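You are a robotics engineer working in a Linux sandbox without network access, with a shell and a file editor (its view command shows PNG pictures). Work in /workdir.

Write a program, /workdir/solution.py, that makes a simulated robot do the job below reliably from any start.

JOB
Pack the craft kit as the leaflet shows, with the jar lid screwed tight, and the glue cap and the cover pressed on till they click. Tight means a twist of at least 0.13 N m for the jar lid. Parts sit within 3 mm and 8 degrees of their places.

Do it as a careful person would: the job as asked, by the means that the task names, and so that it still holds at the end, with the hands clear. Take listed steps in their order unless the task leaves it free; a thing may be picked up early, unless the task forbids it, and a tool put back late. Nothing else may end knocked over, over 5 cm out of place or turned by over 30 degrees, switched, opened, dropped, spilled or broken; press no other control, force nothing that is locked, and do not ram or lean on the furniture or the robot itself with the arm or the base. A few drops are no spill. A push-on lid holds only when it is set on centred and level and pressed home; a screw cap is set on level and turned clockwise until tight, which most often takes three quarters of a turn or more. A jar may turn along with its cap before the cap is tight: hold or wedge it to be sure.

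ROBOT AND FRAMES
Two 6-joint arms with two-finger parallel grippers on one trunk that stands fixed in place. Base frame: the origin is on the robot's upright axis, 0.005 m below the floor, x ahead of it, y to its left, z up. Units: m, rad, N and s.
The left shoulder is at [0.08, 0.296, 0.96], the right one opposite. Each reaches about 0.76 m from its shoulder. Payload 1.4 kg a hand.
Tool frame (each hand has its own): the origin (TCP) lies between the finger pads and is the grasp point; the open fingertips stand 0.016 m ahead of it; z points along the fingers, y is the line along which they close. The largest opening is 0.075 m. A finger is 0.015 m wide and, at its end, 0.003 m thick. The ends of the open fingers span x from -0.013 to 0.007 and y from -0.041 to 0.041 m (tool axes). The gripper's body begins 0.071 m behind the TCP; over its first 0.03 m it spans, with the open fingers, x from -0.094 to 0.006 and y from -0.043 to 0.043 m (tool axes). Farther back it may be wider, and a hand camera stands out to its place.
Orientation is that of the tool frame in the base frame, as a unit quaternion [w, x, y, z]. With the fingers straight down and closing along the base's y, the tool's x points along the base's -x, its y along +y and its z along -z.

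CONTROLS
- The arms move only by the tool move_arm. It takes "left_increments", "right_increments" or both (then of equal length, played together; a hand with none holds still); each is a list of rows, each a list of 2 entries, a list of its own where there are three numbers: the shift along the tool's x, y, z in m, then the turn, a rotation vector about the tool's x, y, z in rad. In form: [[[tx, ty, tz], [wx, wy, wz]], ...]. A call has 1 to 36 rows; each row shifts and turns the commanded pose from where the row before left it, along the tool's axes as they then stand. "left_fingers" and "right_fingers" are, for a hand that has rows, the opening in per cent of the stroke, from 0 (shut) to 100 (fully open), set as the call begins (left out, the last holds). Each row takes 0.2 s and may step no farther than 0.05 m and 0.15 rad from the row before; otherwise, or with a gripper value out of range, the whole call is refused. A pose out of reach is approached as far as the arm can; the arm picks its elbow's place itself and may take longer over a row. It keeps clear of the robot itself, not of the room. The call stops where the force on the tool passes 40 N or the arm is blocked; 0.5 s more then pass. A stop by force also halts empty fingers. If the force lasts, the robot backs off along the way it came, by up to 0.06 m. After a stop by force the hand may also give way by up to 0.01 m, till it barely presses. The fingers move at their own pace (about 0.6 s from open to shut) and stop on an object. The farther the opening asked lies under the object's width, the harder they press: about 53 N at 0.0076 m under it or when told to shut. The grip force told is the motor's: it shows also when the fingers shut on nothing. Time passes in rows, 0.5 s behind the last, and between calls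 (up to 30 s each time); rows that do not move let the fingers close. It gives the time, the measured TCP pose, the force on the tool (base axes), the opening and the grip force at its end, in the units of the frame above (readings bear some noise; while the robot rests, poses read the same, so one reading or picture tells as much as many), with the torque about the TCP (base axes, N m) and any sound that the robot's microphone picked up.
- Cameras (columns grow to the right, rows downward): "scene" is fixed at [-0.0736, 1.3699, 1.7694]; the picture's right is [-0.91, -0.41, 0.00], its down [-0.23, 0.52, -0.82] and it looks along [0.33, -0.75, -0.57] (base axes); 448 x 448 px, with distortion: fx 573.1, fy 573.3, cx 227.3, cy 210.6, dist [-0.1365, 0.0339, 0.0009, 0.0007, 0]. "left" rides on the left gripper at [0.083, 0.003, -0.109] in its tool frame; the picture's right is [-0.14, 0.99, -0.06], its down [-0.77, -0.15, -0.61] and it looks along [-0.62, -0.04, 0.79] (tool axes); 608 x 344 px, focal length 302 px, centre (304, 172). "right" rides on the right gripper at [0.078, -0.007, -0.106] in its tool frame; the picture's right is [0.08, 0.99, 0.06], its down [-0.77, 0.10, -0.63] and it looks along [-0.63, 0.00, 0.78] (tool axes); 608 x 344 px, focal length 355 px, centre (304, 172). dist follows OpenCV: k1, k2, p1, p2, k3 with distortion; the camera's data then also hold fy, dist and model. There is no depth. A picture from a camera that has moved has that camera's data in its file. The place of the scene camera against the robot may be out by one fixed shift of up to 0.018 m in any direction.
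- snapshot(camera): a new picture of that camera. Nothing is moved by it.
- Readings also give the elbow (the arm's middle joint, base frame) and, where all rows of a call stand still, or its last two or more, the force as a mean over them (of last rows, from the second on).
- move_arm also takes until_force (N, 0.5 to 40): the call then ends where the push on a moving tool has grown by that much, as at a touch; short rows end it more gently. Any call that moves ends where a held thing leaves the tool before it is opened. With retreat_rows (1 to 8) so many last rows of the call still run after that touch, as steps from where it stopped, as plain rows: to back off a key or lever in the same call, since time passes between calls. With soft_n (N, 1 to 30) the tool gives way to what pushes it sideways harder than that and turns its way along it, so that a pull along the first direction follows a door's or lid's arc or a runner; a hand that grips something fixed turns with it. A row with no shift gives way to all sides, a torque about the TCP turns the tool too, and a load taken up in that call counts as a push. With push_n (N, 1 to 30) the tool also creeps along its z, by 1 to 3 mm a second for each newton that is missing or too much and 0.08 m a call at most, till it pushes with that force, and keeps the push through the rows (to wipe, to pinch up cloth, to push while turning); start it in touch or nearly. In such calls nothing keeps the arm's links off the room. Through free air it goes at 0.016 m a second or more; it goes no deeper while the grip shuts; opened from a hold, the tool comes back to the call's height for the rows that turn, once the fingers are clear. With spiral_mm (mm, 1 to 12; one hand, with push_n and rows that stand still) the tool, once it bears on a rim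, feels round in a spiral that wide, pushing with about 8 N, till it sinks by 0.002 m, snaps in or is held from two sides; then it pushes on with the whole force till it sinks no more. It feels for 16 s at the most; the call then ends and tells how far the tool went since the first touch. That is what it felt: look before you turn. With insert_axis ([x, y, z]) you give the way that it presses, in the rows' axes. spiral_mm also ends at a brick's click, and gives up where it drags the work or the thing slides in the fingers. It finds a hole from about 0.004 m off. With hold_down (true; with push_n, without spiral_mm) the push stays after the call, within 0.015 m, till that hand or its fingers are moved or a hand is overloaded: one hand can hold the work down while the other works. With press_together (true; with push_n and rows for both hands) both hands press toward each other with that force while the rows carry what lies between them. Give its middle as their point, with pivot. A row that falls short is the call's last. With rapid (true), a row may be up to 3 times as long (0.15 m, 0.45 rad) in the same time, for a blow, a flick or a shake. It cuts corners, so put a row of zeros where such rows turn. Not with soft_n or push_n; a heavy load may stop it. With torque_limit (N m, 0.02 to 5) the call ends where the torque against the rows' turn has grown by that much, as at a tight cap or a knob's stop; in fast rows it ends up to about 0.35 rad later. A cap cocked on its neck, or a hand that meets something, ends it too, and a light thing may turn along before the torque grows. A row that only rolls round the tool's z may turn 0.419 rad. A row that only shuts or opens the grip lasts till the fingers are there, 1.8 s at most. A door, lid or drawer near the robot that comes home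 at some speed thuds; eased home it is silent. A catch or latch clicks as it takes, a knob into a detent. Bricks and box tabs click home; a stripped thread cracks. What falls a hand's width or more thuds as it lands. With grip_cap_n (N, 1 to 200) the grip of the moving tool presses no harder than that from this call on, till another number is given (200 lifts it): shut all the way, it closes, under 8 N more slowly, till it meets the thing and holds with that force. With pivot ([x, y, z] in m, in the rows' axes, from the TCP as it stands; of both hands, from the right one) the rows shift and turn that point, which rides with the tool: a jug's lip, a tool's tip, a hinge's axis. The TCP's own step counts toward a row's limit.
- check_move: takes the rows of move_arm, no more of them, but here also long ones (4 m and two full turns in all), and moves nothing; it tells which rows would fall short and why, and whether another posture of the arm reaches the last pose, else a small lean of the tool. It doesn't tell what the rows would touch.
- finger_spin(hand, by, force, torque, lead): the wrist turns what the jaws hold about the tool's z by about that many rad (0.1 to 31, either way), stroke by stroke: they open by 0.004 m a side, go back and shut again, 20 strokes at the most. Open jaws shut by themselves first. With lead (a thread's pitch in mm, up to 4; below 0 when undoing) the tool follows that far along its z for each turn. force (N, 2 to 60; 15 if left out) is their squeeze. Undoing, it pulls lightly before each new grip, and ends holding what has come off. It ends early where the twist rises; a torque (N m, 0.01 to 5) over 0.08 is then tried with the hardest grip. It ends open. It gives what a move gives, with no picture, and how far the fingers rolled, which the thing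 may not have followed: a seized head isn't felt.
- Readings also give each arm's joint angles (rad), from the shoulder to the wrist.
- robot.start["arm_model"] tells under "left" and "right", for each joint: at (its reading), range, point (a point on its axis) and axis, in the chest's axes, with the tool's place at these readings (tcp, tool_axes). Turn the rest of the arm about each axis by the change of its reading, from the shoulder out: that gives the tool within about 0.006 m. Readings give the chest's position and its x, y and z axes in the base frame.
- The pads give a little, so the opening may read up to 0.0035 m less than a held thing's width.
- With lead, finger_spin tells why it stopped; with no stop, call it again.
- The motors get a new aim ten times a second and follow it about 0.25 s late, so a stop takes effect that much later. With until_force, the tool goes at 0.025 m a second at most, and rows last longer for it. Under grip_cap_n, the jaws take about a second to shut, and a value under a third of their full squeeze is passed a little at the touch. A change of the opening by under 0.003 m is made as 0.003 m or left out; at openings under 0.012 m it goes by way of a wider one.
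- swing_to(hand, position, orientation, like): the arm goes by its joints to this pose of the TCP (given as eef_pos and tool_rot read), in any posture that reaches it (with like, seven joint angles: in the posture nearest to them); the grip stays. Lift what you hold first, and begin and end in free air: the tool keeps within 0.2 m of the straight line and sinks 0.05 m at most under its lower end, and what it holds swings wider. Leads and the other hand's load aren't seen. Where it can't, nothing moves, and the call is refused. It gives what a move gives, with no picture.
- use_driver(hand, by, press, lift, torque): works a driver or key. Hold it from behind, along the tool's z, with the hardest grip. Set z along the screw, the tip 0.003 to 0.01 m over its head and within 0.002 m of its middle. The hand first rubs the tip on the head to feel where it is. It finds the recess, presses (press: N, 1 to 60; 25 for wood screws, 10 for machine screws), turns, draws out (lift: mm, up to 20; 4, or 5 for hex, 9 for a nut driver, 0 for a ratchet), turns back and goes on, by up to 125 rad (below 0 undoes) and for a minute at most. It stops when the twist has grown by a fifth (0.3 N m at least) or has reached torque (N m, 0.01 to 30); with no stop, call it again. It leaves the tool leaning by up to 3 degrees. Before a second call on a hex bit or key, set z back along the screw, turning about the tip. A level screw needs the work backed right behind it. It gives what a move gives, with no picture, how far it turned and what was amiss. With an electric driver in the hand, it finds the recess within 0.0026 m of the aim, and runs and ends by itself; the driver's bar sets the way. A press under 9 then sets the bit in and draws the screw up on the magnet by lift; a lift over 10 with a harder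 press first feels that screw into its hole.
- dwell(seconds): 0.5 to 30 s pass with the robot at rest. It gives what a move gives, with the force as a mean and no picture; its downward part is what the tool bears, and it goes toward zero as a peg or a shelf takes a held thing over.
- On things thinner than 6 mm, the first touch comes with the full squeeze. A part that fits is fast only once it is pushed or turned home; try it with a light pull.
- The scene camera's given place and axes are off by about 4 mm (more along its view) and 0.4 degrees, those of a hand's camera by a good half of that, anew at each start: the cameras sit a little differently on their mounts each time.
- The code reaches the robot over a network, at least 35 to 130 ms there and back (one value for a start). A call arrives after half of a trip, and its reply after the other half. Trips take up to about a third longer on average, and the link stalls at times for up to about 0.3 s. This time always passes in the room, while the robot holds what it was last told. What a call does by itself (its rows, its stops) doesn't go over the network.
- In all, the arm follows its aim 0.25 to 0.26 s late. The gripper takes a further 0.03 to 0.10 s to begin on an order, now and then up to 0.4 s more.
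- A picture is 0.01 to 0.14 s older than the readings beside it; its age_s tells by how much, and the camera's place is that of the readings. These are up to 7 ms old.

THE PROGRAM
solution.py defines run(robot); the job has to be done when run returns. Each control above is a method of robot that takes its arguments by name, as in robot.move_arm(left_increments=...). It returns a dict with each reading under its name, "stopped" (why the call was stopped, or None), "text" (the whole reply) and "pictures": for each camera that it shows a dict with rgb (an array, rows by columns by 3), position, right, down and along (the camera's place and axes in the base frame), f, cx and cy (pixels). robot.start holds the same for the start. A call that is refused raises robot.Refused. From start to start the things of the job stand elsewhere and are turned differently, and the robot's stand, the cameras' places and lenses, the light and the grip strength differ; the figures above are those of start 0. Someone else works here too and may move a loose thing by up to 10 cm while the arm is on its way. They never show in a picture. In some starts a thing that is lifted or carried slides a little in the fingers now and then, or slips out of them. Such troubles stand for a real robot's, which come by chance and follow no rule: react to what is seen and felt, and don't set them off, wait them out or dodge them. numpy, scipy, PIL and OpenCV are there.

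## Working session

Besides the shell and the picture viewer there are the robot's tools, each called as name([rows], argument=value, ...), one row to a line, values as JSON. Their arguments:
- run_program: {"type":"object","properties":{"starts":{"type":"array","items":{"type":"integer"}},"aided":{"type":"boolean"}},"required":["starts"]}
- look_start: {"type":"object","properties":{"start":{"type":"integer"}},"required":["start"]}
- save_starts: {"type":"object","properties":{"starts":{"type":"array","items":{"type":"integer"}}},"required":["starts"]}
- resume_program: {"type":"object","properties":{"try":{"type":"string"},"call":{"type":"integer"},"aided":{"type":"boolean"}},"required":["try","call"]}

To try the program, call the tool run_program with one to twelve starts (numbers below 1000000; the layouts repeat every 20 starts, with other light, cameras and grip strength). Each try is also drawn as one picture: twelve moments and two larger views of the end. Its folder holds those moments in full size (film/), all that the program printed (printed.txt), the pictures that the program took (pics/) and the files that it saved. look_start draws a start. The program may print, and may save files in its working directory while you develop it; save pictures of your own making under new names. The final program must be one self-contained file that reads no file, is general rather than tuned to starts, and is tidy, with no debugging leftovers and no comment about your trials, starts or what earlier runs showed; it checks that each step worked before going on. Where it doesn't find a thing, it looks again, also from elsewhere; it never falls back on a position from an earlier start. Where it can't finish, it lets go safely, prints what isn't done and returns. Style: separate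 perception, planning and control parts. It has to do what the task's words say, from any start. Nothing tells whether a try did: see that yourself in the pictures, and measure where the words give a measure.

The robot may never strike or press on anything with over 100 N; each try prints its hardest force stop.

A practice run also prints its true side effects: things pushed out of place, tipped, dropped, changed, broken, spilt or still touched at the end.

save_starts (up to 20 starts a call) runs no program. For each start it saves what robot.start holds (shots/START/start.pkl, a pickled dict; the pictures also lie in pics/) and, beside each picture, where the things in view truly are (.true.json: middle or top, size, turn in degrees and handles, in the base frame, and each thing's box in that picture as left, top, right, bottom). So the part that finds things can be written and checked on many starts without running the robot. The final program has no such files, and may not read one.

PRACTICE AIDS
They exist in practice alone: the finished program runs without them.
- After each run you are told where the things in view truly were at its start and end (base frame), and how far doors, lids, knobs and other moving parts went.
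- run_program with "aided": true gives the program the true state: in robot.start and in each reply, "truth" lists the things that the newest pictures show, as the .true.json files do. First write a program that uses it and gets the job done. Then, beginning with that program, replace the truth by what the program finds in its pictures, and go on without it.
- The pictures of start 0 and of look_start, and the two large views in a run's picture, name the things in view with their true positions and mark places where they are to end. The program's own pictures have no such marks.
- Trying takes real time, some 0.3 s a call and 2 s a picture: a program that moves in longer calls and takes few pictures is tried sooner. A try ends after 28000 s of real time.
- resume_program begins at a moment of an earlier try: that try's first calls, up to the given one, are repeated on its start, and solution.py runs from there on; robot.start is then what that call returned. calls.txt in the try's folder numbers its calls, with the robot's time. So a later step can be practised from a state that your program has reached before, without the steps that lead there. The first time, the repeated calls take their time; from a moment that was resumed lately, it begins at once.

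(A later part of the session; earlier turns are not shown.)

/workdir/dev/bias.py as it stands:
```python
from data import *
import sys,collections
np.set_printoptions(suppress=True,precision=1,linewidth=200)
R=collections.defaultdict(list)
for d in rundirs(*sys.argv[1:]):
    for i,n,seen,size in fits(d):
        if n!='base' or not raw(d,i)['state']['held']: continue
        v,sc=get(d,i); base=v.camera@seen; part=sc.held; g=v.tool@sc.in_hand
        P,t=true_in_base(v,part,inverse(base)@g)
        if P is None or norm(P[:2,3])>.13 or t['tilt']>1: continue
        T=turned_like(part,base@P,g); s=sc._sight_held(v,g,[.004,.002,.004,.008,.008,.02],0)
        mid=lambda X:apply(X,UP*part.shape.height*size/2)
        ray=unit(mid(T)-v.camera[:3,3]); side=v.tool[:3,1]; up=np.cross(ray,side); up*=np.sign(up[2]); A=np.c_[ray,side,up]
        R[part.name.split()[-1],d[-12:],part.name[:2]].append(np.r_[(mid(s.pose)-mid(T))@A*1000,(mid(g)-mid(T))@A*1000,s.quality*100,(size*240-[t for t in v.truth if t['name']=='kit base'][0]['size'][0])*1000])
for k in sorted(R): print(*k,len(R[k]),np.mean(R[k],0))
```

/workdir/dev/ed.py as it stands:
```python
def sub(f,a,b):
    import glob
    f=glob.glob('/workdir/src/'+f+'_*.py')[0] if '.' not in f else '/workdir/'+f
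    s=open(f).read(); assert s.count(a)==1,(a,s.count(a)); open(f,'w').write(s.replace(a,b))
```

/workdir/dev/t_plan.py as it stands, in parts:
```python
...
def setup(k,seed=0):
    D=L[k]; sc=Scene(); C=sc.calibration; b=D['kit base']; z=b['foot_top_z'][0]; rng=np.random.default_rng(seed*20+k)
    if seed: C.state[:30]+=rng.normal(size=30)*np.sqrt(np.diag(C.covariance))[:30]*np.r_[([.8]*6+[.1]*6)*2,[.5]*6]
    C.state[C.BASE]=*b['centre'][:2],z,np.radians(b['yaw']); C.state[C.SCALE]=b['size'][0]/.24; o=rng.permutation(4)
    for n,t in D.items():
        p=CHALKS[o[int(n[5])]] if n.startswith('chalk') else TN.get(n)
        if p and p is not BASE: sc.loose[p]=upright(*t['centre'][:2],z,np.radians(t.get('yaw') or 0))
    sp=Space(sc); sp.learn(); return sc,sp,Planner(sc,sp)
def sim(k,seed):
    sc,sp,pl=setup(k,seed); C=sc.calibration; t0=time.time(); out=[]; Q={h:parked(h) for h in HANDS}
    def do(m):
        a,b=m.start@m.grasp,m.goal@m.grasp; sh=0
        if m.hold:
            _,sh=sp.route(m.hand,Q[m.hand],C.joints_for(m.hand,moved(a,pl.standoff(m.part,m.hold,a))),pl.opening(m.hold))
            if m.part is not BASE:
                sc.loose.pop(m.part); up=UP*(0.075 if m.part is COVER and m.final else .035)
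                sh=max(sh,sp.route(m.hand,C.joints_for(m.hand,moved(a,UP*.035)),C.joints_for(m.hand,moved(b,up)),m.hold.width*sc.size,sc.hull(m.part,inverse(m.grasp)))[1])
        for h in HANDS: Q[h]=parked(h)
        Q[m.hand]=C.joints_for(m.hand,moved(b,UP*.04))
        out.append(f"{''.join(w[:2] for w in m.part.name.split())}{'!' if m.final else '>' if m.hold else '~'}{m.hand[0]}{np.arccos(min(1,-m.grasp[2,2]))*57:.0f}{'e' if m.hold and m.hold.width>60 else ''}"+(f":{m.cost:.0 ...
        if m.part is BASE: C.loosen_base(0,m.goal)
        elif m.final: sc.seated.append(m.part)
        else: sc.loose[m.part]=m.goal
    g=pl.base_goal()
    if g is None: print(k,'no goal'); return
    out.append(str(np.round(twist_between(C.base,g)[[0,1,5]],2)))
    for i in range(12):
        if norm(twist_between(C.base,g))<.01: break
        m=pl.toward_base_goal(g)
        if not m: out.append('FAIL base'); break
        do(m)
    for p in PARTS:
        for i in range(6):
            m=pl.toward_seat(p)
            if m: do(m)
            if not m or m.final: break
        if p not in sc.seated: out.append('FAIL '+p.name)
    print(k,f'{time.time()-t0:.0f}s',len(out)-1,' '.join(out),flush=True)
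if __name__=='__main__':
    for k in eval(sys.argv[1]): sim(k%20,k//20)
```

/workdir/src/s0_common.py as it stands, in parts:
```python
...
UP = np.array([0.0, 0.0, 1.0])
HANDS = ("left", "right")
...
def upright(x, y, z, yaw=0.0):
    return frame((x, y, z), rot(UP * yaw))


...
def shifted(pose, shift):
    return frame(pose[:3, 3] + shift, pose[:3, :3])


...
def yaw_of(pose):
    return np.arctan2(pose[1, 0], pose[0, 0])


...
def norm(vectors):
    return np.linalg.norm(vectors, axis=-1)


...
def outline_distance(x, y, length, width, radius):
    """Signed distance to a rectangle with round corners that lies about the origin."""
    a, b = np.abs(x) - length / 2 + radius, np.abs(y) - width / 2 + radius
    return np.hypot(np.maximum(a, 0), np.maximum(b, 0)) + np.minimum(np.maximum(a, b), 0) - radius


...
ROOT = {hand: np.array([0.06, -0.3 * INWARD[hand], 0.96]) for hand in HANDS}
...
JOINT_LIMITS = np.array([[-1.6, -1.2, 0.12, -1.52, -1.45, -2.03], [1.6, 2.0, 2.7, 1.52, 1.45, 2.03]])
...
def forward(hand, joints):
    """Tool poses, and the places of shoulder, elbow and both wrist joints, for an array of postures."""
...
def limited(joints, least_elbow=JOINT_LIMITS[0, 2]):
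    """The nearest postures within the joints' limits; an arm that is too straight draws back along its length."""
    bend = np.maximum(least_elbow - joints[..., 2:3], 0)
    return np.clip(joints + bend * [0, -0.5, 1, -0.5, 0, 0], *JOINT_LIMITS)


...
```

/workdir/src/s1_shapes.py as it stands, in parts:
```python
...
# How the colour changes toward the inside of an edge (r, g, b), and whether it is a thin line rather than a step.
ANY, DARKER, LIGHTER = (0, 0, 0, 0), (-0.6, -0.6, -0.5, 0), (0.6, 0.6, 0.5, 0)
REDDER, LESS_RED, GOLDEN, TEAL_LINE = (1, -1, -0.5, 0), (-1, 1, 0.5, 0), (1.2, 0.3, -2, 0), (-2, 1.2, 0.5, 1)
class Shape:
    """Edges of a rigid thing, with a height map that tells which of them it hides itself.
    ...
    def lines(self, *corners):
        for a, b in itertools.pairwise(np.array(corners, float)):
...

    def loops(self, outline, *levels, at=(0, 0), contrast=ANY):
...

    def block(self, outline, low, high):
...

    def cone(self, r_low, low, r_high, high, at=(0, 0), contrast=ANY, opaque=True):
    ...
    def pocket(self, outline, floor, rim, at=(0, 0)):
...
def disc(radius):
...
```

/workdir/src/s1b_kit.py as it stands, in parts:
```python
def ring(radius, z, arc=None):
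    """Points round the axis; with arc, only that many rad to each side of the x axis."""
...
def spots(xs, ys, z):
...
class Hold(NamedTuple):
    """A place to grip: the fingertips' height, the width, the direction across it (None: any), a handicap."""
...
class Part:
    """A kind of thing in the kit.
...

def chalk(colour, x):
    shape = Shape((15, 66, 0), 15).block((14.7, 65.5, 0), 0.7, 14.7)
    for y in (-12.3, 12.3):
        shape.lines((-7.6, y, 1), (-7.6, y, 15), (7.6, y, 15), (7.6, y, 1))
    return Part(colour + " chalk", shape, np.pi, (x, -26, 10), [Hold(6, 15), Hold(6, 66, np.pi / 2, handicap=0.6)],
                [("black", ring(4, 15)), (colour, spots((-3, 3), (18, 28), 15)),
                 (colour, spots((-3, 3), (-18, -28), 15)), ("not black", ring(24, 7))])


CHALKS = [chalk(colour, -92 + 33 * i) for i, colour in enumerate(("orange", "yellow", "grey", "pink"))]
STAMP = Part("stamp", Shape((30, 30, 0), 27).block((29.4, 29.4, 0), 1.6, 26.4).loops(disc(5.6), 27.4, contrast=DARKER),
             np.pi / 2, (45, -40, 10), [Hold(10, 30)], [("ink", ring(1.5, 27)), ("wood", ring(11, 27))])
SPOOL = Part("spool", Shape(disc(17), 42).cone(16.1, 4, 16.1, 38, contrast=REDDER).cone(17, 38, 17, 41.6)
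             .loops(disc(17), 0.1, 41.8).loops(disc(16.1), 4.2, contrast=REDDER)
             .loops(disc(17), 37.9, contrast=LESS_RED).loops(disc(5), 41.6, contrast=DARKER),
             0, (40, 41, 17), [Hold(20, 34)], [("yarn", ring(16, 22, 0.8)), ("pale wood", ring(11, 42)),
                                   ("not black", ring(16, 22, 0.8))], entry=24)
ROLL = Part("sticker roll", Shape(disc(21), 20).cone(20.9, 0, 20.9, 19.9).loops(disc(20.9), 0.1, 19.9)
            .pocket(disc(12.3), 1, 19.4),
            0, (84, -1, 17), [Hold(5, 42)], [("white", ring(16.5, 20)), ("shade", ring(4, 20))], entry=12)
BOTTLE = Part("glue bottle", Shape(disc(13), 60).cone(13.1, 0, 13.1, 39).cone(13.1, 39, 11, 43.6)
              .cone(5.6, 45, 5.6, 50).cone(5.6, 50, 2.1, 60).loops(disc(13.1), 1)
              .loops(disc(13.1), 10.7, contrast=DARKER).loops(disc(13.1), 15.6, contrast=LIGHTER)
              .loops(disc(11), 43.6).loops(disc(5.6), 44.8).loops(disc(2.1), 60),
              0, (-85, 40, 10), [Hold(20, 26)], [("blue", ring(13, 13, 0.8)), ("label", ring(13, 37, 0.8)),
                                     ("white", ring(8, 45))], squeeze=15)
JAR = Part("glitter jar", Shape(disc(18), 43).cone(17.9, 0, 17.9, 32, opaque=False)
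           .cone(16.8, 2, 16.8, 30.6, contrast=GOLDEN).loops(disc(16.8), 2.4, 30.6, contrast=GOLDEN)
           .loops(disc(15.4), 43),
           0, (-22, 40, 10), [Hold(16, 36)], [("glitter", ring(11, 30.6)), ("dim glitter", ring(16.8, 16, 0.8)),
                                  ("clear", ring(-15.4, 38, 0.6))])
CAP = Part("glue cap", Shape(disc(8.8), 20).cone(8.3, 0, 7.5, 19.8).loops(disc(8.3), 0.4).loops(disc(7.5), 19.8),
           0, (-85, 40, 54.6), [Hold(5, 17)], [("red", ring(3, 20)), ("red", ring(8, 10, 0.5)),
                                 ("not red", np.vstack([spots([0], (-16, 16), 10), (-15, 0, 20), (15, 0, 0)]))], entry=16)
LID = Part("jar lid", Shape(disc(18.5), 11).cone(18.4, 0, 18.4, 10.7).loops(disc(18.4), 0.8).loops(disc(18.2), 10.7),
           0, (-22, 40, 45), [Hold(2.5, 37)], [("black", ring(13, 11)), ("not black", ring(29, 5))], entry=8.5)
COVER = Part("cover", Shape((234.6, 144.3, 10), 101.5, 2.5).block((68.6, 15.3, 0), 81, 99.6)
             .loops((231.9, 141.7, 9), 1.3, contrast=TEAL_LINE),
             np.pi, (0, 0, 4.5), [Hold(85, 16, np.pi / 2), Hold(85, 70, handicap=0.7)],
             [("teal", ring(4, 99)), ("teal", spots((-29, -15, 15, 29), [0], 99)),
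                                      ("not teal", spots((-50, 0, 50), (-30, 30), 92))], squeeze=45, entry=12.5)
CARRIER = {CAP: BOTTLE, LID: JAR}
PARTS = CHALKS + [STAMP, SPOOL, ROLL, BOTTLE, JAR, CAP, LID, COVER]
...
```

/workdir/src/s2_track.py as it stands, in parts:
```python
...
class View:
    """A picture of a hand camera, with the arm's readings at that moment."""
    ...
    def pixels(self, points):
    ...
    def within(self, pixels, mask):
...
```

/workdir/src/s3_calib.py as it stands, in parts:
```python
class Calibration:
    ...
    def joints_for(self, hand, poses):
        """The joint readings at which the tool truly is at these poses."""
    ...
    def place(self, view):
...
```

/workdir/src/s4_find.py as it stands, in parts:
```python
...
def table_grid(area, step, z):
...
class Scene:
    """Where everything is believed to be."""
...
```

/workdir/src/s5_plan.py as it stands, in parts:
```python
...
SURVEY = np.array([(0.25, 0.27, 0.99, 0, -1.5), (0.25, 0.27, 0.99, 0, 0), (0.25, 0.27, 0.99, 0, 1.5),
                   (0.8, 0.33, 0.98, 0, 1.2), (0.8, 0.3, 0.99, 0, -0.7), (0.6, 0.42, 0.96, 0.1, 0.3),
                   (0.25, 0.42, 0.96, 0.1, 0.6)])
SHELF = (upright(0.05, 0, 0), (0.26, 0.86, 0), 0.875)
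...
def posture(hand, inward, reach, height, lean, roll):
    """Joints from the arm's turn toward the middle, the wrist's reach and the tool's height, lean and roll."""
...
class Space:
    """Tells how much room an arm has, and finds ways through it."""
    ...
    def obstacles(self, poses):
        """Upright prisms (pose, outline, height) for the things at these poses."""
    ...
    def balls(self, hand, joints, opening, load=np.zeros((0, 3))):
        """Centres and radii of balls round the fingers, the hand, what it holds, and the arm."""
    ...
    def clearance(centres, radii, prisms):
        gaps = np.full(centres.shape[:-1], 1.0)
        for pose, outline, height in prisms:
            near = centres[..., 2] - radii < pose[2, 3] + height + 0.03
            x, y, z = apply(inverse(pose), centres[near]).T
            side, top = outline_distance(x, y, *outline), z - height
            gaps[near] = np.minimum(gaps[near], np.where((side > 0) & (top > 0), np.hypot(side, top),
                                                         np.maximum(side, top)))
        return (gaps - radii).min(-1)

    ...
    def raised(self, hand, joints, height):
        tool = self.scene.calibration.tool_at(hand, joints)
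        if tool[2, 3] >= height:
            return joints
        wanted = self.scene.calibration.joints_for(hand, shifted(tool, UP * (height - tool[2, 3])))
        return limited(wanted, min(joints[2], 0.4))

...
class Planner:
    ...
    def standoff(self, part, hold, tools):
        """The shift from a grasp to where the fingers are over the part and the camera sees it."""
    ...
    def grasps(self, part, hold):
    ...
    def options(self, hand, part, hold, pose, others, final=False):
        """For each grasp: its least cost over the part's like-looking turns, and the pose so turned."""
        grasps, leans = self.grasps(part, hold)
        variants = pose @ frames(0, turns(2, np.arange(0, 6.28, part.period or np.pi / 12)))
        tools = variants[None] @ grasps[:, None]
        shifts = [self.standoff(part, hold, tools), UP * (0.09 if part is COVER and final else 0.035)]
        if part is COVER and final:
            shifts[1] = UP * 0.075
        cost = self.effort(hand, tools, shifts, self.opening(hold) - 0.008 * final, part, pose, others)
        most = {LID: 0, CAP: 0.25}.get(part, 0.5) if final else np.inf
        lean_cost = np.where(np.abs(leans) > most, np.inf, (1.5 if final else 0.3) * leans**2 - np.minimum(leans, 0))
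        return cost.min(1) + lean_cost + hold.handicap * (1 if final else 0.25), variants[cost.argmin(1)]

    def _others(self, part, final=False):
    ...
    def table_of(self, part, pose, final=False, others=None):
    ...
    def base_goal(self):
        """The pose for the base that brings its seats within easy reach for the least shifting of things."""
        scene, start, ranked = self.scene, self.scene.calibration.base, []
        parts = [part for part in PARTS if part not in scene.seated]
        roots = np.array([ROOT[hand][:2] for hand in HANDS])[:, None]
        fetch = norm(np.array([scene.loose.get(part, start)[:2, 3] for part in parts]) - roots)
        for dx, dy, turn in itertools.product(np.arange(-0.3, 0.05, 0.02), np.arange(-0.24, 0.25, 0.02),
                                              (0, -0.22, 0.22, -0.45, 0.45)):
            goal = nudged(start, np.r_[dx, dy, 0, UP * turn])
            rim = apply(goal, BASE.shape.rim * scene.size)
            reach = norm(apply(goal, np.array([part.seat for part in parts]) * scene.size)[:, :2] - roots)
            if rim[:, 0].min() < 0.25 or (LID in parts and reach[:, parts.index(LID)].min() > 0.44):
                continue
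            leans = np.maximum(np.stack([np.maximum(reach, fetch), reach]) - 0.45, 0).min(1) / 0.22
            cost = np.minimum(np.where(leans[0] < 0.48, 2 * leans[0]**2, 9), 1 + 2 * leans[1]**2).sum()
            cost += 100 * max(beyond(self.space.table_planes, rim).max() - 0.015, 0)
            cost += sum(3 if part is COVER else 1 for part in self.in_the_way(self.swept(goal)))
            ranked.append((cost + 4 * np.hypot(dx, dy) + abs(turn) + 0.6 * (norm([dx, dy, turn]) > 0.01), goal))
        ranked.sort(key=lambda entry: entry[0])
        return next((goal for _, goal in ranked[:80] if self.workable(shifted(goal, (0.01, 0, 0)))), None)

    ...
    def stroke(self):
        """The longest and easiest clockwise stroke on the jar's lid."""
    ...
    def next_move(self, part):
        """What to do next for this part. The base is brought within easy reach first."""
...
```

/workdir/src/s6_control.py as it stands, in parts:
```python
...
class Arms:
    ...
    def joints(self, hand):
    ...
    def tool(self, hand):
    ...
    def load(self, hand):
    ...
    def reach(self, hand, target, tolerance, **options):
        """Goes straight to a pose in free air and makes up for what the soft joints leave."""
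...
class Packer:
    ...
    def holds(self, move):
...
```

View /workdir/v/a.png

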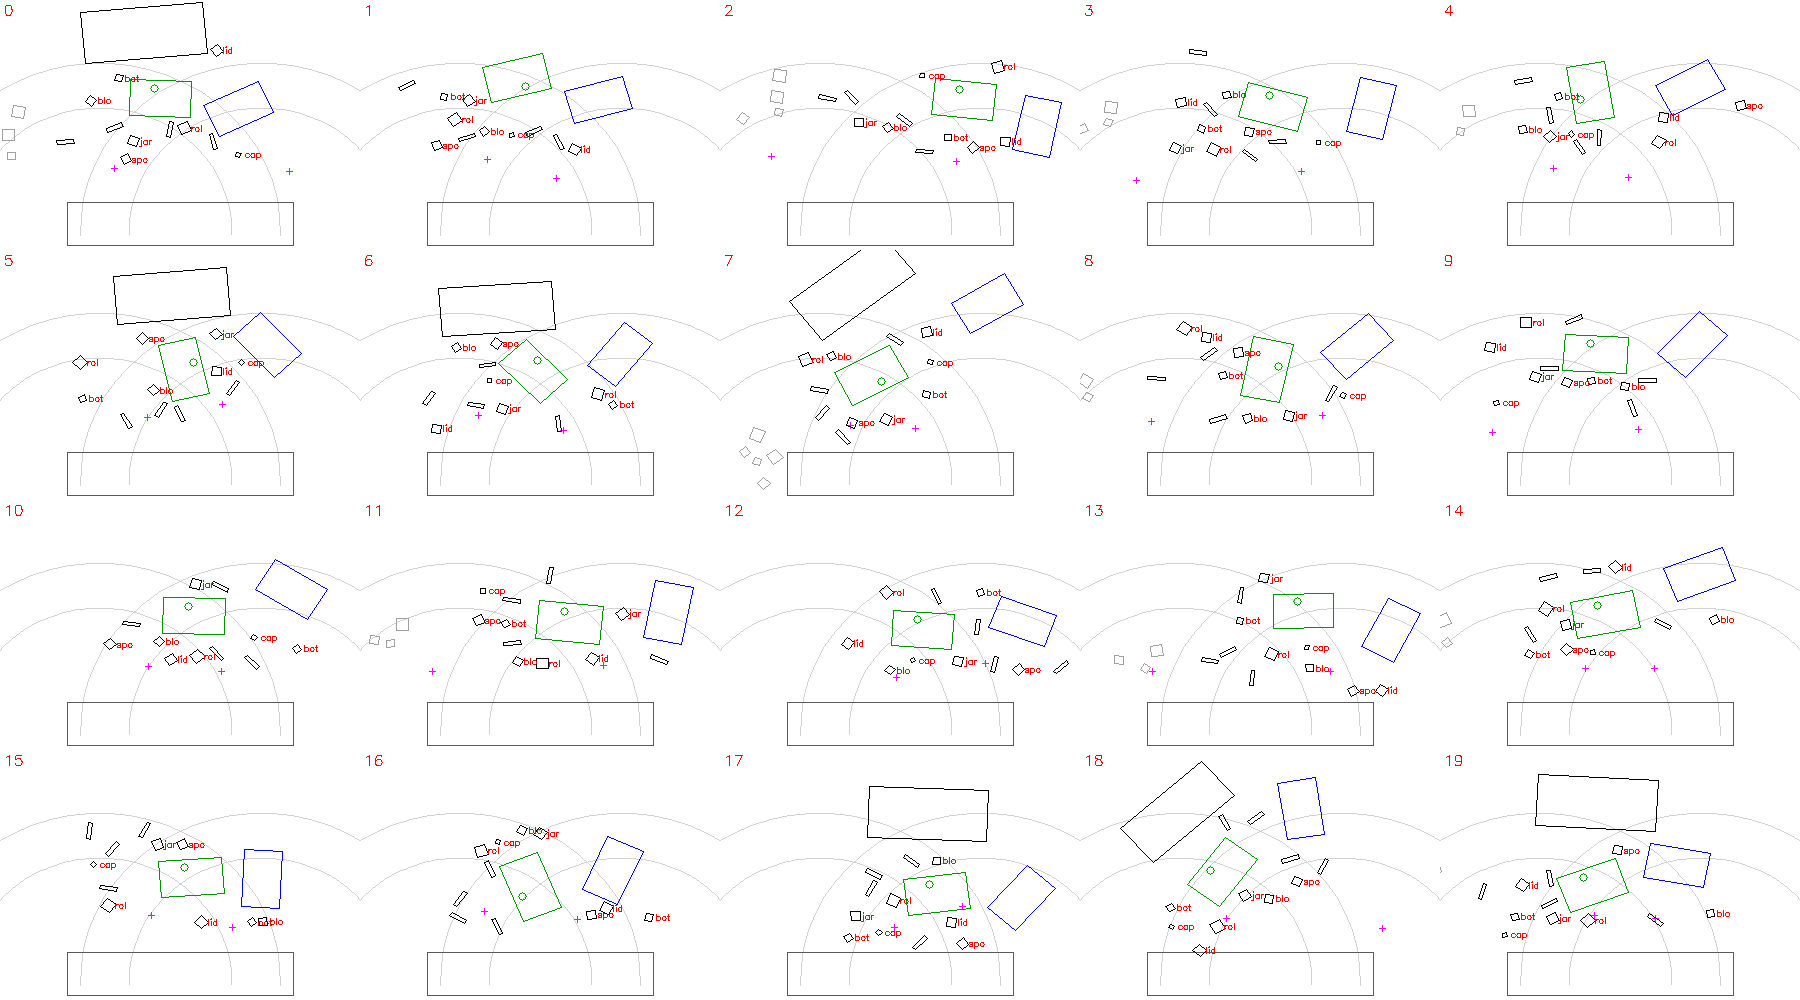

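```bash
cd /workdir/dev && python - <<'E'
s=open('t_plan.py').read()
s=s.replace('m.final',"(m.kind=='seat')").replace("sc.seated.append(m.part)","sc.seated[m.part]=sc.place(m.part); sc.fast.add(m.part)")
a=s.index('    g=pl.base_goal()'); b=s.index("    print(k,f'{time")
s=s[:a]+'''    for p in PARTS:
        for i in range(14 if p is PARTS[0] else 6):
            m=pl.next_move(p)
            if m: do(m)
            if not m or m.kind=='seat': break
        if p not in sc.seated: out.append('FAIL '+p.name)
        if p is LID and not pl.stroke(): out.append('NOSTROKE')
    out=[o for o in out if '!' not in o or ':' in o or '[' in o or o[:2]=='co']
'''+s[b:]
open('t_plan.py','w').write(s)
E
(python t_plan.py "range(0,10)" > /tmp/a &  python t_plan.py "range(10,20)" > /tmp/b; wait); cat /tmp/a /tmp/b
```

```text
0 7s 9 grch>l7 stro>l14 glja>l0 ba>r34 glbo>l44 glca>r7 co>r0 jali~r55:6 jali>r49 co!r21
1 6s 5 orch>l7 st>l0 glca>l0 ba>l34 pich>l40e co!r27e
2 6s 8 grch>r0 sp>r0 glbo>r0 ba>r14 pich>l27 stro>r44 glja>l0 glca>r44 co!r7
3 6s 8 yech>l0 orch>l7 stro>r27 sp>l0 ba>r7 grch~l55:6 grch>l40e glca>r0 co!r14
4 9s 7 yech>l0 ba>l21 sp>r34 jali>r0 co~r18:5 co>r7:7 co>l49 co!l14
5 5s 5 pich>l0 grch>l0 st>l7 ba>l7 glja>r34 co!r27
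6 3s 2 grch>l7 ba>r0 co!r14
7 5s 6 ba>l0 grch>l40e jali>r34 co~r50:6 co~r41:6 co>r40e:4 co!r27e
8 4s 4 st>l0 ba>l0 stro>l44 jali>l27 co!r21
9 6s 8 grch>l0 sp>l0 st>r0 glbo>l0 ba>r27 yech>l49e stro>l44 jali>l34 co!r27
10 6s 6 grch>r0 stro>r7 ba>r7 orch>r34 sp>r44 glja>r40 co!r27e
11 5s 6 jali>r14 ba>r0 yech~r46:5 yech>r34 sp>l0 glca>l34 co!r14
12 4s 3 glca>l0 ba>r0 stro>r44 co!r0
13 5s 4 stro>r0 glca>r0 ba>r14 glja>r49 co!r7
14 12s 14 glja>l21 sp>l14 glca>l0 ba>r21 orch>l44e:3 grch>l34e jali~l55:5 jali>l40 co~r32:5 co~r18:5 co~r18:5 co>r0:7 co>r0:7 co>r0:7 FAIL cover
15 4s 3 ba>r0 grch>l40 sp>r34 co!r14
16 4s 4 st>l40 glja>r44 glca>l44 jali>l40 co!r21
17 3s 1 orch>r26:3 co!r7
18 10s 12 glja>l0 ba>l21 orch~l41:5 yech~l55:5 yech>l40 FAIL jar lid co~r36:5 co~r23:5 co~l55:5 co>r34:7 co~r14:5 co>r40e:4 FAIL cover
19 3s 1 ba>l7 co!r27e
```

```bash
cd /workdir/dev && python - <<'E'
from t_plan import *
np.set_printoptions(suppress=True,precision=2,linewidth=200)
sc,sp,pl=setup(18); C=sc.calibration; print(sc.loose[LID][:3,3])
st=pickle.load(open('/workdir/shots/18/start.pkl','rb')); am=st['arm_model']['left']; print([j['range'] for j in am['joints']] if 'joints' in am else am.keys())
hold=LID.holds[0]; G,leans=pl.grasps(LID,hold); R=[]
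for g,l in zip(G,leans):
    for a in np.arange(0,6.28,.13):
        T=sc.loose[LID]@upright(0,0,0,a-yaw_of(sc.loose[LID]))@g; j=C.joints_for('left',T); c,r=sp.balls('left',j,.05)
        R.append((min(np.minimum(j-JOINT_LIMITS[0],JOINT_LIMITS[1]-j).min()*.1,sp.clearance(c,r,[SHELF])),l,a,sp.clearance(c,r,[SHELF])*1000,*j))
for r in sorted(R)[::-1][:8]: print(np.array(r))
E
```

```text
[0.18 0.23 0.74]
dict_keys(['at', 'range', 'point', 'axis', 'slides', 'tcp', 'tool_axes'])
[-0.01 -0.3   1.56 -9.24 -0.35  0.42  2.24  0.54 -0.1  -0.32]
[-0.01 -0.45  1.56 -9.52 -0.32  0.56  2.1   0.68 -0.13 -0.28]
[ -0.01  -0.3    1.69 -12.01  -0.3    0.41   2.26   0.52  -0.12  -0.4 ]
[ -0.01  -0.45   1.69 -12.29  -0.26   0.55   2.13   0.65  -0.16  -0.34]
[ -0.01  -0.3    1.43 -12.55  -0.4    0.43   2.22   0.55  -0.08  -0.24]
[ -0.01  -0.45   1.43 -12.83  -0.37   0.57   2.08   0.69  -0.1   -0.21]
[ -0.02  -0.3    1.82 -15.19  -0.25   0.39   2.28   0.5   -0.14  -0.48]
[ -0.02  -0.45   1.82 -15.46  -0.2    0.54   2.16   0.63  -0.19  -0.41]
```

```bash
cd /workdir && python - <<'E'
import cv2,numpy as np
a=[cv2.imread(f'shots/18/pics/000_{c}.png') for c in('scene','left')]
cv2.imwrite('v/a.png',np.hstack([cv2.resize(a[0],(688,688)),cv2.resize(a[1],(1216,688))[::-1,::-1][:,100:1100]]))
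E
```

```text
(no output)
```

View /workdir/v/a.png

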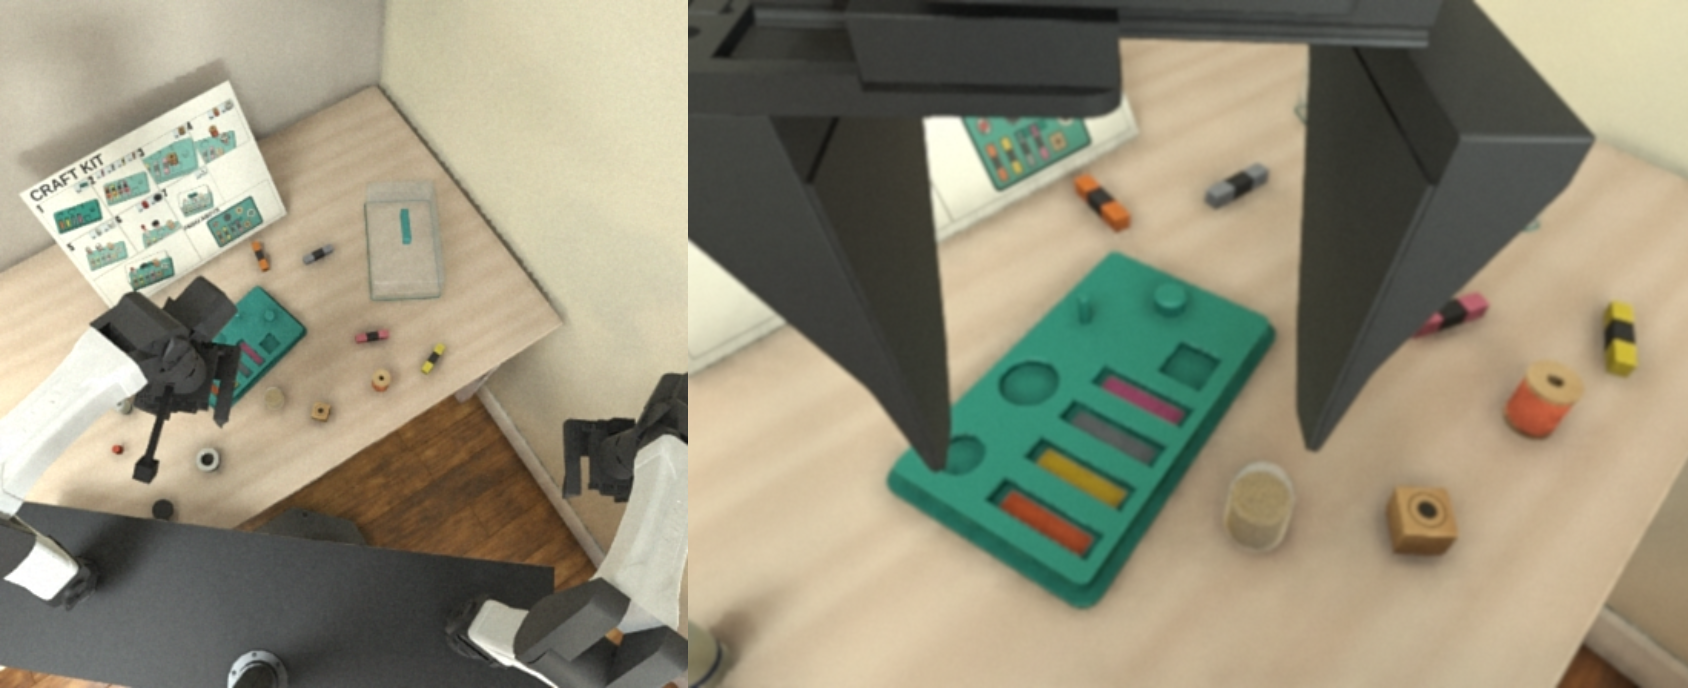

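```bash
cd /workdir/dev && cat > cover.py <<'E'
from models import *
P=table_grid(np.array([[.16,-.64],[.86,.56]]),.02,.745).reshape(-1,3); P=P[np.min([norm((P-ROOT[h])[:,:2]) for h in HANDS],0)<.78]
ST=[pickle.load(open(f'/workdir/shots/{k}/start.pkl','rb')) for k in range(0,10)]
V={h:[View(s['pictures'][h],s,h) for s in ST] for h in HANDS}
for h in HANDS:
    for v in V[h]: v.opening=.003; v.place(np.eye(4),v.given_mount); v.m=cv2.erode(v.free,np.ones((31,31),np.uint8),borderValue=0,borderType=cv2.BORDER_CONSTANT)
def vis(h,st):
    T=forward(h,posture(h,*st))[0]; o=[]
    for v in V[h]:
        v.camera=T@v.given_mount; o.append([v.within(v.pixels(P+UP*z),v.m)*np.clip((far-norm(P-v.camera[:3,3]))/.15,0,1)*((P[:,0]>.3)|(z<.05)) for z,far in((.015,.62),(.1,.75))])
    return np.array(o)
sp=Space(Scene())
def safe(h,st):
    c,r=sp.balls(h,posture(h,*st),0); return (np.abs(c[:,1])+r).max(),(c[:,0]+r).max()
print([np.round(safe('right',s),2).tolist() for s in SURVEY])
cov=sum(vis(h,s) for h in HANDS for s in SURVEY); cov[:,1,P[:,0]<=.3]=9
C=[(h,s) for h in HANDS for s in itertools.product((.1,.25,.4,.6),(.2,.27,.34,.42),(.99,),(0,),np.arange(-2,2.1,.4).round(1)) if safe(h,s)[0]<.385 and safe(h,s)[1]<.53]
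W=[vis(*c) for c in C]
for it in range(4):
    print((cov<.5).mean((0,2)),(cov<1.5).mean((0,2)))
    k=np.argmin([np.exp(-1.5*(cov+w)).sum() for w in W]); cov=cov+W[k]; print(C[k],np.round(safe(*C[k]),2))
print((cov<.5).mean((0,2)))
E
python cover.py
```

```text
[[0.38, 0.43], [0.34, 0.43], [0.34, 0.43], [0.29, 0.38], [0.31, 0.36], [0.25, 0.51], [0.31, 0.58]]
[0.27087426 0.2969057 ] [0.48978389 0.41168959]
('right', (0.1, 0.34, 0.99, 0, np.float64(0.8))) [0.34 0.51]
[0.23418468 0.26208251] [0.4574165  0.38649312]
('left', (0.1, 0.34, 0.99, 0, np.float64(0.8))) [0.34 0.51]
[0.206778   0.23384086] [0.42524558 0.3608055 ]
('left', (0.1, 0.34, 0.99, 0, np.float64(1.6))) [0.34 0.51]
[0.18988212 0.21065815] [0.39508841 0.34833006]
('right', (0.1, 0.34, 0.99, 0, np.float64(1.6))) [0.34 0.51]
[0.17224951 0.19101179]
```

```bash
cd /workdir/dev && cat >> cover.py <<'E'
def show(cov):
    for x in np.arange(.84,.15,-.04):
        print(f'{x:.2f}',*[''.join((str(int(min(9,np.sort(cov[:,l,i[0]])[2]*2))) if len(i:=np.flatnonzero(norm(P[:,:2]-[x,y])<.005)) else ' ') for y in np.arange(.52,-.65,-.04)) for l in(0,1)],sep=' | ')
show(sum(vis(h,s) for h in HANDS for s in SURVEY))
# greedy from scratch, weighted by nearness to the layouts' things
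L=pickle.load(open('layouts.pkl','rb')); wt=[]
for cover in(0,1):
    X=np.array([t['centre'][:2] for k in range(20) for t in L[k].values() if t['name'] in TN and (t['name']=='kit cover')==cover])
    wt.append(np.exp(-.5*(norm(P[:,None,:2]-X).min(1)/.05)**2)+.05)
wt=np.array(wt); wt[1,P[:,0]<=.3]=0
C=[(h,s) for h in HANDS for s in itertools.product((0,.15,.3,.45,.6,.8),(.2,.27,.34,.42),(.99,),(0,.25,.5),np.arange(-2,2.1,.4).round(1).tolist()) if safe(h,s)[0]<.385 and safe(h,s)[1]<(.59 if h=='right' else .52)]
W=np.array([vis(*c) for c in C],np.float32); S=[]
for it in range(40):
    if len(S)==14: S.pop(0)
    cov=W[S].sum(0); S.append(int(np.argmin((np.exp(-1.5*(cov+W))*wt).sum((1,2,3)))))
print(sorted(C[k] for k in S)); show(W[S].sum(0))
E
python cover.py | tail -38
```

```text
[0.17224951 0.19101179]
0.84 |                                |                               
0.80 | 000000000000   000000000000    | 000000000000   200000000000   
0.76 | 000000000002222210000000000000 | 000000000002444200000000000000
0.72 | 000000111122333221110000000000 | 000000200002444200000000000000
0.68 | 001100122133333331122001100000 | 000002222002444202220200000000
0.64 | 011231233344444642332032110000 | 000002222222244222222200000000
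0.60 | 112244544677766764544443221000 | 002222244242444442442242220000
0.56 | 123345678999899999676543321000 | 044444446688686664642444420000
0.52 | 033346779999999999987643330000 | 004446688999898999866844400000
0.48 | 013446779999999999977654310000 | 002444689999989999986644200000
0.44 | 012446776999999999757654210000 | 002244689999999999986442200000
0.40 | 022233578699999996875432220000 | 002224464699999999664622200000
0.36 | 002233488999999989995333200000 | 002444646689999998644444000000
0.32 | 000113688478999996886311000000 | 000244686486888884686442000000
0.28 | 001334666466787764664432100000 | 000000000000000000000000000000
0.24 | 111234664444445524466422111000 | 000000000000000000000000000000
0.20 | 111224644222343222246422111000 | 000000000000000000000000000000
0.16 | 011122422242444222224222110000 | 000000000000000000000000000000
[('left', (0, 0.34, 0.99, 0, -0.4)), ('left', (0.15, 0.34, 0.99, 0.25, -0.0)), ('left', (0.15, 0.34, 0.99, 0.25, 1.2)), ('left', (0.3, 0.2, 0.99, 0, 0.4)), ('left', (0.3, 0.34, 0.99, 0.5, 0.4)), ('left', (0.45, 0.27, 0.99, 0, 1.6)), ('left', (0.6, 0.2, 0.99, 0, 0.4)), ('left', (0.8, 0.42, 0.99, 0.5, 0.4)), ('right', (0, 0.2, 0.99, 0, 0.4)), ('right', (0, 0.27, 0.99, 0.25, 2.0)), ('right', (0, 0.34, 0.99, 0.25, -0.4)), ('right', (0, 0.34, 0.99, 0.25, 0.8)), ('right', (0, 0.34, 0.99, 0.25, 1.2)), ('right', (0.15, 0.42, 0.99, 0, -1.6))]
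0.84 |                                |                               
0.80 | 000001111001   000111111000    | 233334422222   343344444421   
0.76 | 001112222212222233222321100000 | 134444442222444544354444222100
0.72 | 012232433334333354433423211100 | 244444443224666776654444222000
0.68 | 123343544444555465533534322100 | 246444446224488797864443342211
0.64 | 223554644555667766644663332000 | 044664466425688879964465554221
0.60 | 333555475555556677655744332110 | 044464466677899887564866552221
0.56 | 144444355334435777687956432210 | 024464466776888996466866653221
0.52 | 224466556444544467767976443210 | 024444446866868868888668855220
0.48 | 345455344466555533566777643210 | 024666466446688666689996643320
0.44 | 236655544456645443666655443431 | 046666446666664656669666663322
0.40 | 235575664464334654444434465432 | 246866444468644444686466666200
0.36 | 235566644664354444464244655221 | 244666642464442246466646464220
0.32 | 335666426644554454466264443321 | 022466442664442246864624444222
0.28 | 125566666446543434666444222111 | 000000000000000000000000000000
0.24 | 033366666444444322444444222110 | 000000000000000000000000000000
0.20 | 011122224222222221122224322100 | 000000000000000000000000000000
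0.16 | 001122220002222201102221102000 | 000000000000000000000000000000
```

```bash
cd /workdir/dev && python - <<'E'
s=open('cover.py').read(); a=s.index('cov=sum(vis'); b=s.index('def show'); c=s.index('show(sum(')
exec(s[:a]+s[b:c])
wt=np.ones((2,len(P)))*np.clip((.85-norm(P[:,:2]))/.15,.15,1)*np.where(P[:,0]<.3,1.5,1); wt[1,P[:,0]<=.3]=0; wt[1]*=.5
C=[s for s in itertools.product((0,.15,.3,.45,.6,.8),(.2,.27,.34,.42),(.99,),(0,.15,.3),np.arange(-2,2.1,.4).round(1).tolist()) if safe('right',s)[0]<.37 and safe('right',s)[1]<.53]
W=np.array([vis('left',c)+vis('right',c) for c in C],np.float32); S=[]
for it in range(40):
    if len(S)==7: S.pop(0)
    cov=W[S].sum(0); S.append(int(np.argmin((np.exp(-1.2*(cov+W))*wt).sum((1,2,3)))))
print(sorted(C[k] for k in S)); show(W[S].sum(0))
E
```

```text
[[0.38, 0.43], [0.34, 0.43], [0.34, 0.43], [0.29, 0.38], [0.31, 0.36], [0.25, 0.51], [0.31, 0.58]]
[(0, 0.2, 0.99, 0.3, -0.0), (0, 0.27, 0.99, 0.15, 1.2), (0.15, 0.27, 0.99, 0, 0.8), (0.15, 0.34, 0.99, 0.15, 2.0), (0.15, 0.34, 0.99, 0.3, 0.8), (0.3, 0.2, 0.99, 0, -0.0), (0.6, 0.42, 0.99, 0, 2.0)]
0.84 |                                |                               
0.80 | 000000000011   001000000000    | 101111102422   222200011100   
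0.76 | 000011111112211211100010000000 | 122112204442222224400211110000
0.72 | 001122233222232222222221100000 | 323444224444323244402222323200
0.68 | 001223344533355333443322100000 | 333444424466444444424444333310
0.64 | 123433336554454454633334321000 | 344444446666666666644444443111
0.60 | 234665366663444366664566432100 | 464444446668779766644444464211
0.56 | 235686675644442447776686532110 | 444664446688787794644466444420
0.52 | 344497685355555553386795442210 | 466446668666686566666646644420
0.48 | 345557884435545534488755543210 | 446666469446486444964666644400
0.44 | 455557866446544644468855554200 | 246664466444464444684466642000
0.40 | 357988866666646464668869773100 | 244666686444422444686666424000
0.36 | 356668666444534444666866653200 | 246886866686444466668688642200
0.32 | 356689756245533542467986663211 | 446668988666646648889866644220
0.28 | 344689756645333544657786443221 | 000000000000000000000000000000
0.24 | 344563556645343544655365443210 | 000000000000000000000000000000
0.20 | 344542333444343444333245541100 | 000000000000000000000000000000
0.16 | 112112211122243221112211200000 | 000000000000000000000000000000
```

```bash
cd /workdir/dev && python - <<'E'
from ed import sub
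# models
sub('s1','ANY, DARKER, LIGHTER = (0, 0, 0, 0), (-0.6, -0.6, -0.5, 0), (0.6, 0.6, 0.5, 0)','ANY, DARKER, LIGHTER, DARK_LINE = (0, 0, 0, 0), (-0.6, -0.6, -0.5, 0), (0.6, 0.6, 0.5, 0), (-0.6, -0.6, -0.5, 1)')
s=open('/workdir/src/s1b_kit.py').read()
a=s.index('def chalk('); b=s.index('CARRIER = ')
s=s[:a]+'''def chalk(colour, x):
    shape = Shape((15, 66, 0), 15).block((15, 65.9, 0), 0.65, 14.6)
    for y in (-12.3, 12.3):
        shape.lines((-7.55, y, 1), (-7.55, y, 15.1), (7.55, y, 15.1), (7.55, y, 1))
    return Part(colour + " chalk", shape, np.pi, (x, -26, 10),
                [Hold(7.5, 15), Hold(7.5, 66, np.pi / 2, handicap=0.6), Hold(7.5, 15, at=(0, 20), handicap=2)],
                [("black", ring(4, 15)), (colour, spots((-3, 3), (18, 28), 15)),
                 (colour, spots((-3, 3), (-18, -28), 15)), ("not black", ring(24, 7))])


CHALKS = [chalk(colour, -92 + 33 * i) for i, colour in enumerate(("orange", "yellow", "grey", "pink"))]
STAMP = Part("stamp",
             Shape((30, 30, 0), 27).block((29.9, 29.9, 0), 4.4, 26.7)
             .loops(disc(5.66), 27.5, contrast=DARKER).loops(disc(10.13), 27.5, contrast=DARK_LINE),
             np.pi / 2, (45, -40, 10), [Hold(10.5, 30)],
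             [("ink", ring(1.5, 27)), ("wood", ring(12, 27))])
SPOOL = Part("spool",
             Shape(disc(17), 42).cone(16.1, 4, 16.1, 38, contrast=REDDER).cone(17, 38, 17, 41.6)
             .loops(disc(17), 0.1, 41.8).loops(disc(16.1), 4.2, contrast=REDDER)
             .loops(disc(17), 37.9, contrast=LESS_RED).loops(disc(5), 41.6, contrast=DARKER),
             0, (40, 41, 17), [Hold(16, 34)],
             [("yarn", ring(16, 22, 0.8)), ("pale wood", ring(11, 42)), ("not black", ring(16, 22, 0.8))], entry=24)
ROLL = Part("sticker roll",
            Shape(disc(21), 20).cone(20.9, 0, 20.9, 19.9).loops(disc(20.9), 0.1, 19.9).pocket(disc(12.3), 1, 19.4),
            0, (84, -1, 17), [Hold(4.5, 42)],
            [("white", ring(16.5, 20)), ("shade", ring(4, 20))], entry=12)
BOTTLE = Part("glue bottle",
              Shape(disc(13), 60).cone(13.1, 0, 13.1, 39).cone(13.1, 39, 11, 43.6)
              .cone(5.6, 45, 5.6, 50).cone(5.6, 50, 2.1, 60).loops(disc(13.1), 1)
              .loops(disc(13.1), 10.7, contrast=DARKER).loops(disc(13.1), 15.6, contrast=LIGHTER)
              .loops(disc(11), 43.6).loops(disc(5.6), 44.8).loops(disc(2.1), 60),
              0, (-85, 40, 10), [Hold(17, 26)],
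              [("blue", ring(13, 13, 0.8)), ("label", ring(13, 37, 0.8)), ("white", ring(8, 45))], squeeze=18)
JAR = Part("glitter jar",
           Shape(disc(18), 43).cone(17.9, 0, 17.9, 32, opaque=False).cone(16.8, 2, 16.8, 30.6, contrast=GOLDEN)
           .loops(disc(16.8), 2.4, 30.6, contrast=GOLDEN).loops(disc(15.4), 43),
           0, (-22, 40, 10), [Hold(14, 36)],
           [("glitter", ring(11, 30.6)), ("dim glitter", ring(16.8, 16, 0.8)), ("clear", ring(-15.4, 38, 0.6))])
CAP = Part("glue cap",
           Shape(disc(8.8), 20).cone(8.3, 0, 7.5, 19.8).loops(disc(8.3), 0.4).loops(disc(7.5), 19.8),
           0, (-85, 40, 54.6), [Hold(5, 17)],
           [("red", ring(3, 20)), ("red", ring(8, 10, 0.5)),
            ("not red", np.vstack([spots([0], (-16, 16), 10), (-15, 0, 20), (15, 0, 0)]))], entry=16)
LID = Part("jar lid",
           Shape(disc(18.5), 11).cone(18.4, 0, 18.4, 10.7).loops(disc(18.4), 0.8).loops(disc(18.2), 10.7),
           0, (-22, 40, 45), [Hold(2.5, 37)],
           [("black", ring(13, 11)), ("not black", ring(29, 5))], entry=8.5)
COVER = Part("cover",
             Shape((234.6, 144.3, 10), 101.5, 2.5).block((68.6, 15.3, 0), 81, 99.6)
             .loops((231.9, 141.7, 9), 1.3, contrast=TEAL_LINE),
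             np.pi, (0, 0, 4.5), [Hold(85, 16, np.pi / 2), Hold(85, 70, handicap=0.7)],
             [("teal", ring(4, 99)), ("teal", spots((-29, -15, 15, 29), [0], 99)),
              ("not teal", spots((-50, 0, 50), (-30, 30), 92))], squeeze=45, entry=12.5)
'''+s[b:]
open('/workdir/src/s1b_kit.py','w').write(s)
# planning
s=open('/workdir/src/s5_plan.py').read()
a=s.index('LEANS = '); b=s.index('# Balls')
s=s[:a]+'''LEANS = np.array([-0.6, -0.45, -0.3, -0.15, 0, 0.12, 0.24, 0.36, 0.48, 0.6, 0.7, 0.78, 0.86, 1, 1.15])
SURVEY = np.array([(0, 0.2, 0.99, 0.3, 0), (0.3, 0.2, 0.99, 0, 0), (0.15, 0.27, 0.99, 0, 0.8), (0, 0.27, 0.99, 0.15, 1.2),
                   (0.15, 0.34, 0.99, 0.15, 1.95), (0.6, 0.42, 0.99, 0, 1.95), (0.15, 0.34, 0.99, 0.3, 0.8),
                   (0.6, 0.42, 0.96, 0.1, 0.3)])
SHELF = (upright(0.05, 0, 0.805), (0.255, 0.86, 0), 0.07)

'''+s[b:]
open('/workdir/src/s5_plan.py','w').write(s)
sub('s5','side, top = outline_distance(x, y, *outline), z - height','side, top = outline_distance(x, y, *outline), np.maximum(z - height, -z)')
sub('s5','''        wanted = self.scene.calibration.joints_for(hand, shifted(tool, UP * (height - tool[2, 3])))
        return limited(wanted, min(joints[2], 0.4))''','''        off_shelf = shifted(tool, (max(0.25 - tool[0, 3], 0), 0, height - tool[2, 3]))
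        return limited(self.scene.calibration.joints_for(hand, off_shelf), min(joints[2], 0.4))''')
sub('s5','''        shifts = [self.standoff(part, hold, tools), UP * (0.09 if part is COVER and final else 0.035)]
        if part is COVER and final:
            shifts[1] = UP * 0.075
''','''        shifts = [self.standoff(part, hold, tools), UP * (0.075 if part is COVER and final else 0.028)]
''')
sub('s5','''            cost = np.minimum(np.where(leans[0] < 0.48, 2 * leans[0]**2, 9), 1 + 2 * leans[1]**2).sum()
''','''            cost = np.minimum(np.where(leans[0] < 0.48, 2 * leans[0]**2, 9), 1 + 2 * leans[1]**2).sum()
            cost += 40 * max(reach[fetch[:, -1].argmin(), -1] - 0.47, 0)  # the cover is too big to hand over
''')
E
python bias.py 022 | grep -E "stamp|chalk" | awk '{print $1,$5,$6,$7}' | tr '\n' ';'; (python t_plan.py "[0,3,4,7,11]" > /tmp/a &  python t_plan.py "[14,18,10]" > /tmp/b; wait); echo; cat /tmp/a /tmp/b
```

```text
chalk [ 0.2 -0.3;chalk [-0.3 -0.2 -0.;chalk [-0.4 -0. 0.;chalk [-0.2 0.1 -0.3;chalk [-0.3 0.2 -0.3;chalk [-0.2 -0.7 -0.2;chalk [-0.1 1.1 -0.1;chalk [ 0.3 0.4;chalk [-0. 0. 0.1;chalk [-0.3 -0.6 -0.3;chalk [-0.1 0.3 0.2;chalk [ 0.2 -0.3;chalk [-0. -0.2 -0.1;chalk [-1.1 0.7 -0.;chalk [-18.9 19.2 -1.9;stamp [-0.9 0. -0.3;stamp [-0.5 0.2 -0.2;stamp [-0.8 0.5 -0.2;
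0 9s 9 grch>l7 stro>l14 glja>l0 ba>r34 glbo>l44 glca>r7 co>r7 jali~r55:6 jali>r49 co!r21
3 8s 8 yech>l0 orch>l7 stro>r27 sp>l0 ba>r7 grch~l55:6 grch>l40e glca>r0 co!r14
4 6s 2 yech>l0 ba>l21 co!r27e
7 7s 5 ba>l0 yech>l17 grch>l34e jali>r34 co>r66e:5 co!r27e
11 5s 5 jali>r14 ba>r0 yech>r49:3 sp>l0 glca>l34 co!r14
14 10s 9 glja>l7 sp>l0 glca>l14 ba>r21 orch>l44e grch>l34e jali~l55:5 jali>l40 co>r40e:3 co!r27e
18 8s 8 glja>l0 st>r0 ba>l21 orch>l49:3 yech~l55:5 yech>l40 FAIL jar lid co>r57:3 co!r21
10 8s 6 grch>r0 stro>r7 ba>r7 orch>r34 sp>r44 glja>r40 co!r27e
```

```bash
cd /workdir/dev && python - <<'E'
from t_plan import *
np.set_printoptions(suppress=True,precision=2,linewidth=200)
sc,sp,pl=setup(18); C=sc.calibration; print(sc.loose[LID][:3,3]*1000)
hold=LID.holds[0]; G,leans=pl.grasps(LID,hold); R=[]
for g,l in zip(G,leans):
    for a in np.arange(0,6.28,.13):
        T=sc.loose[LID]@upright(0,0,0,a-yaw_of(sc.loose[LID]))@g; j=C.joints_for('left',np.array([T,shifted(T,pl.standoff(LID,hold,T)),shifted(T,UP*.028)])); c,r=sp.balls('left',j,.05)
        R.append((min(np.minimum(j-JOINT_LIMITS[0],JOINT_LIMITS[1]-j).min()*.1,sp.clearance(c,r,[SHELF]).min())*1000,l,a,*sp.clearance(c,r,[SHELF])*1000,*sp.clearance(c,r,sp.obstacles(pl._others(LID))[1:])*1000,*j[0]))
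for r in sorted(R)[::-1][:6]: print(np.array(r))
print({k[0]:v[0] for k,v in pl.table_of(LID,sc.loose[LID]).items()})
E
```

```text
[180. 225. 744.]
[-0.14 -0.6   1.82 -0.14 11.04  0.32 12.21 28.69 32.53 -0.17  0.68  2.03  0.76 -0.23 -0.35]
[-0.14 -0.6   1.69 -0.14 14.54  3.02  8.19 25.45 30.27 -0.23  0.7   2.    0.79 -0.2  -0.29]
[-0.14 -0.6   1.56 -0.14 17.45  5.74 -1.45 21.88 25.91 -0.29  0.71  1.97  0.82 -0.16 -0.23]
[-0.14 -0.6   1.43 -0.14 13.95  2.51 -2.43 20.59 25.57 -0.36  0.72  1.95  0.84 -0.12 -0.18]
[-0.14 -0.6   1.3  -0.14 10.47  0.01 -2.43 20.89 25.57 -0.42  0.73  1.93  0.85 -0.09 -0.12]
[-1.28 -0.6   1.95 -0.14  7.77 -1.28  3.13 22.05 27.78 -0.11  0.67  2.07  0.72 -0.27 -0.41]
{'left': array([inf, inf, inf, inf, inf, inf, inf, inf, inf, inf, inf, inf, inf, inf, inf]), 'right': array([inf, inf, inf, inf, inf, inf, inf, inf, inf, inf, inf, inf, inf, inf, inf])}
```

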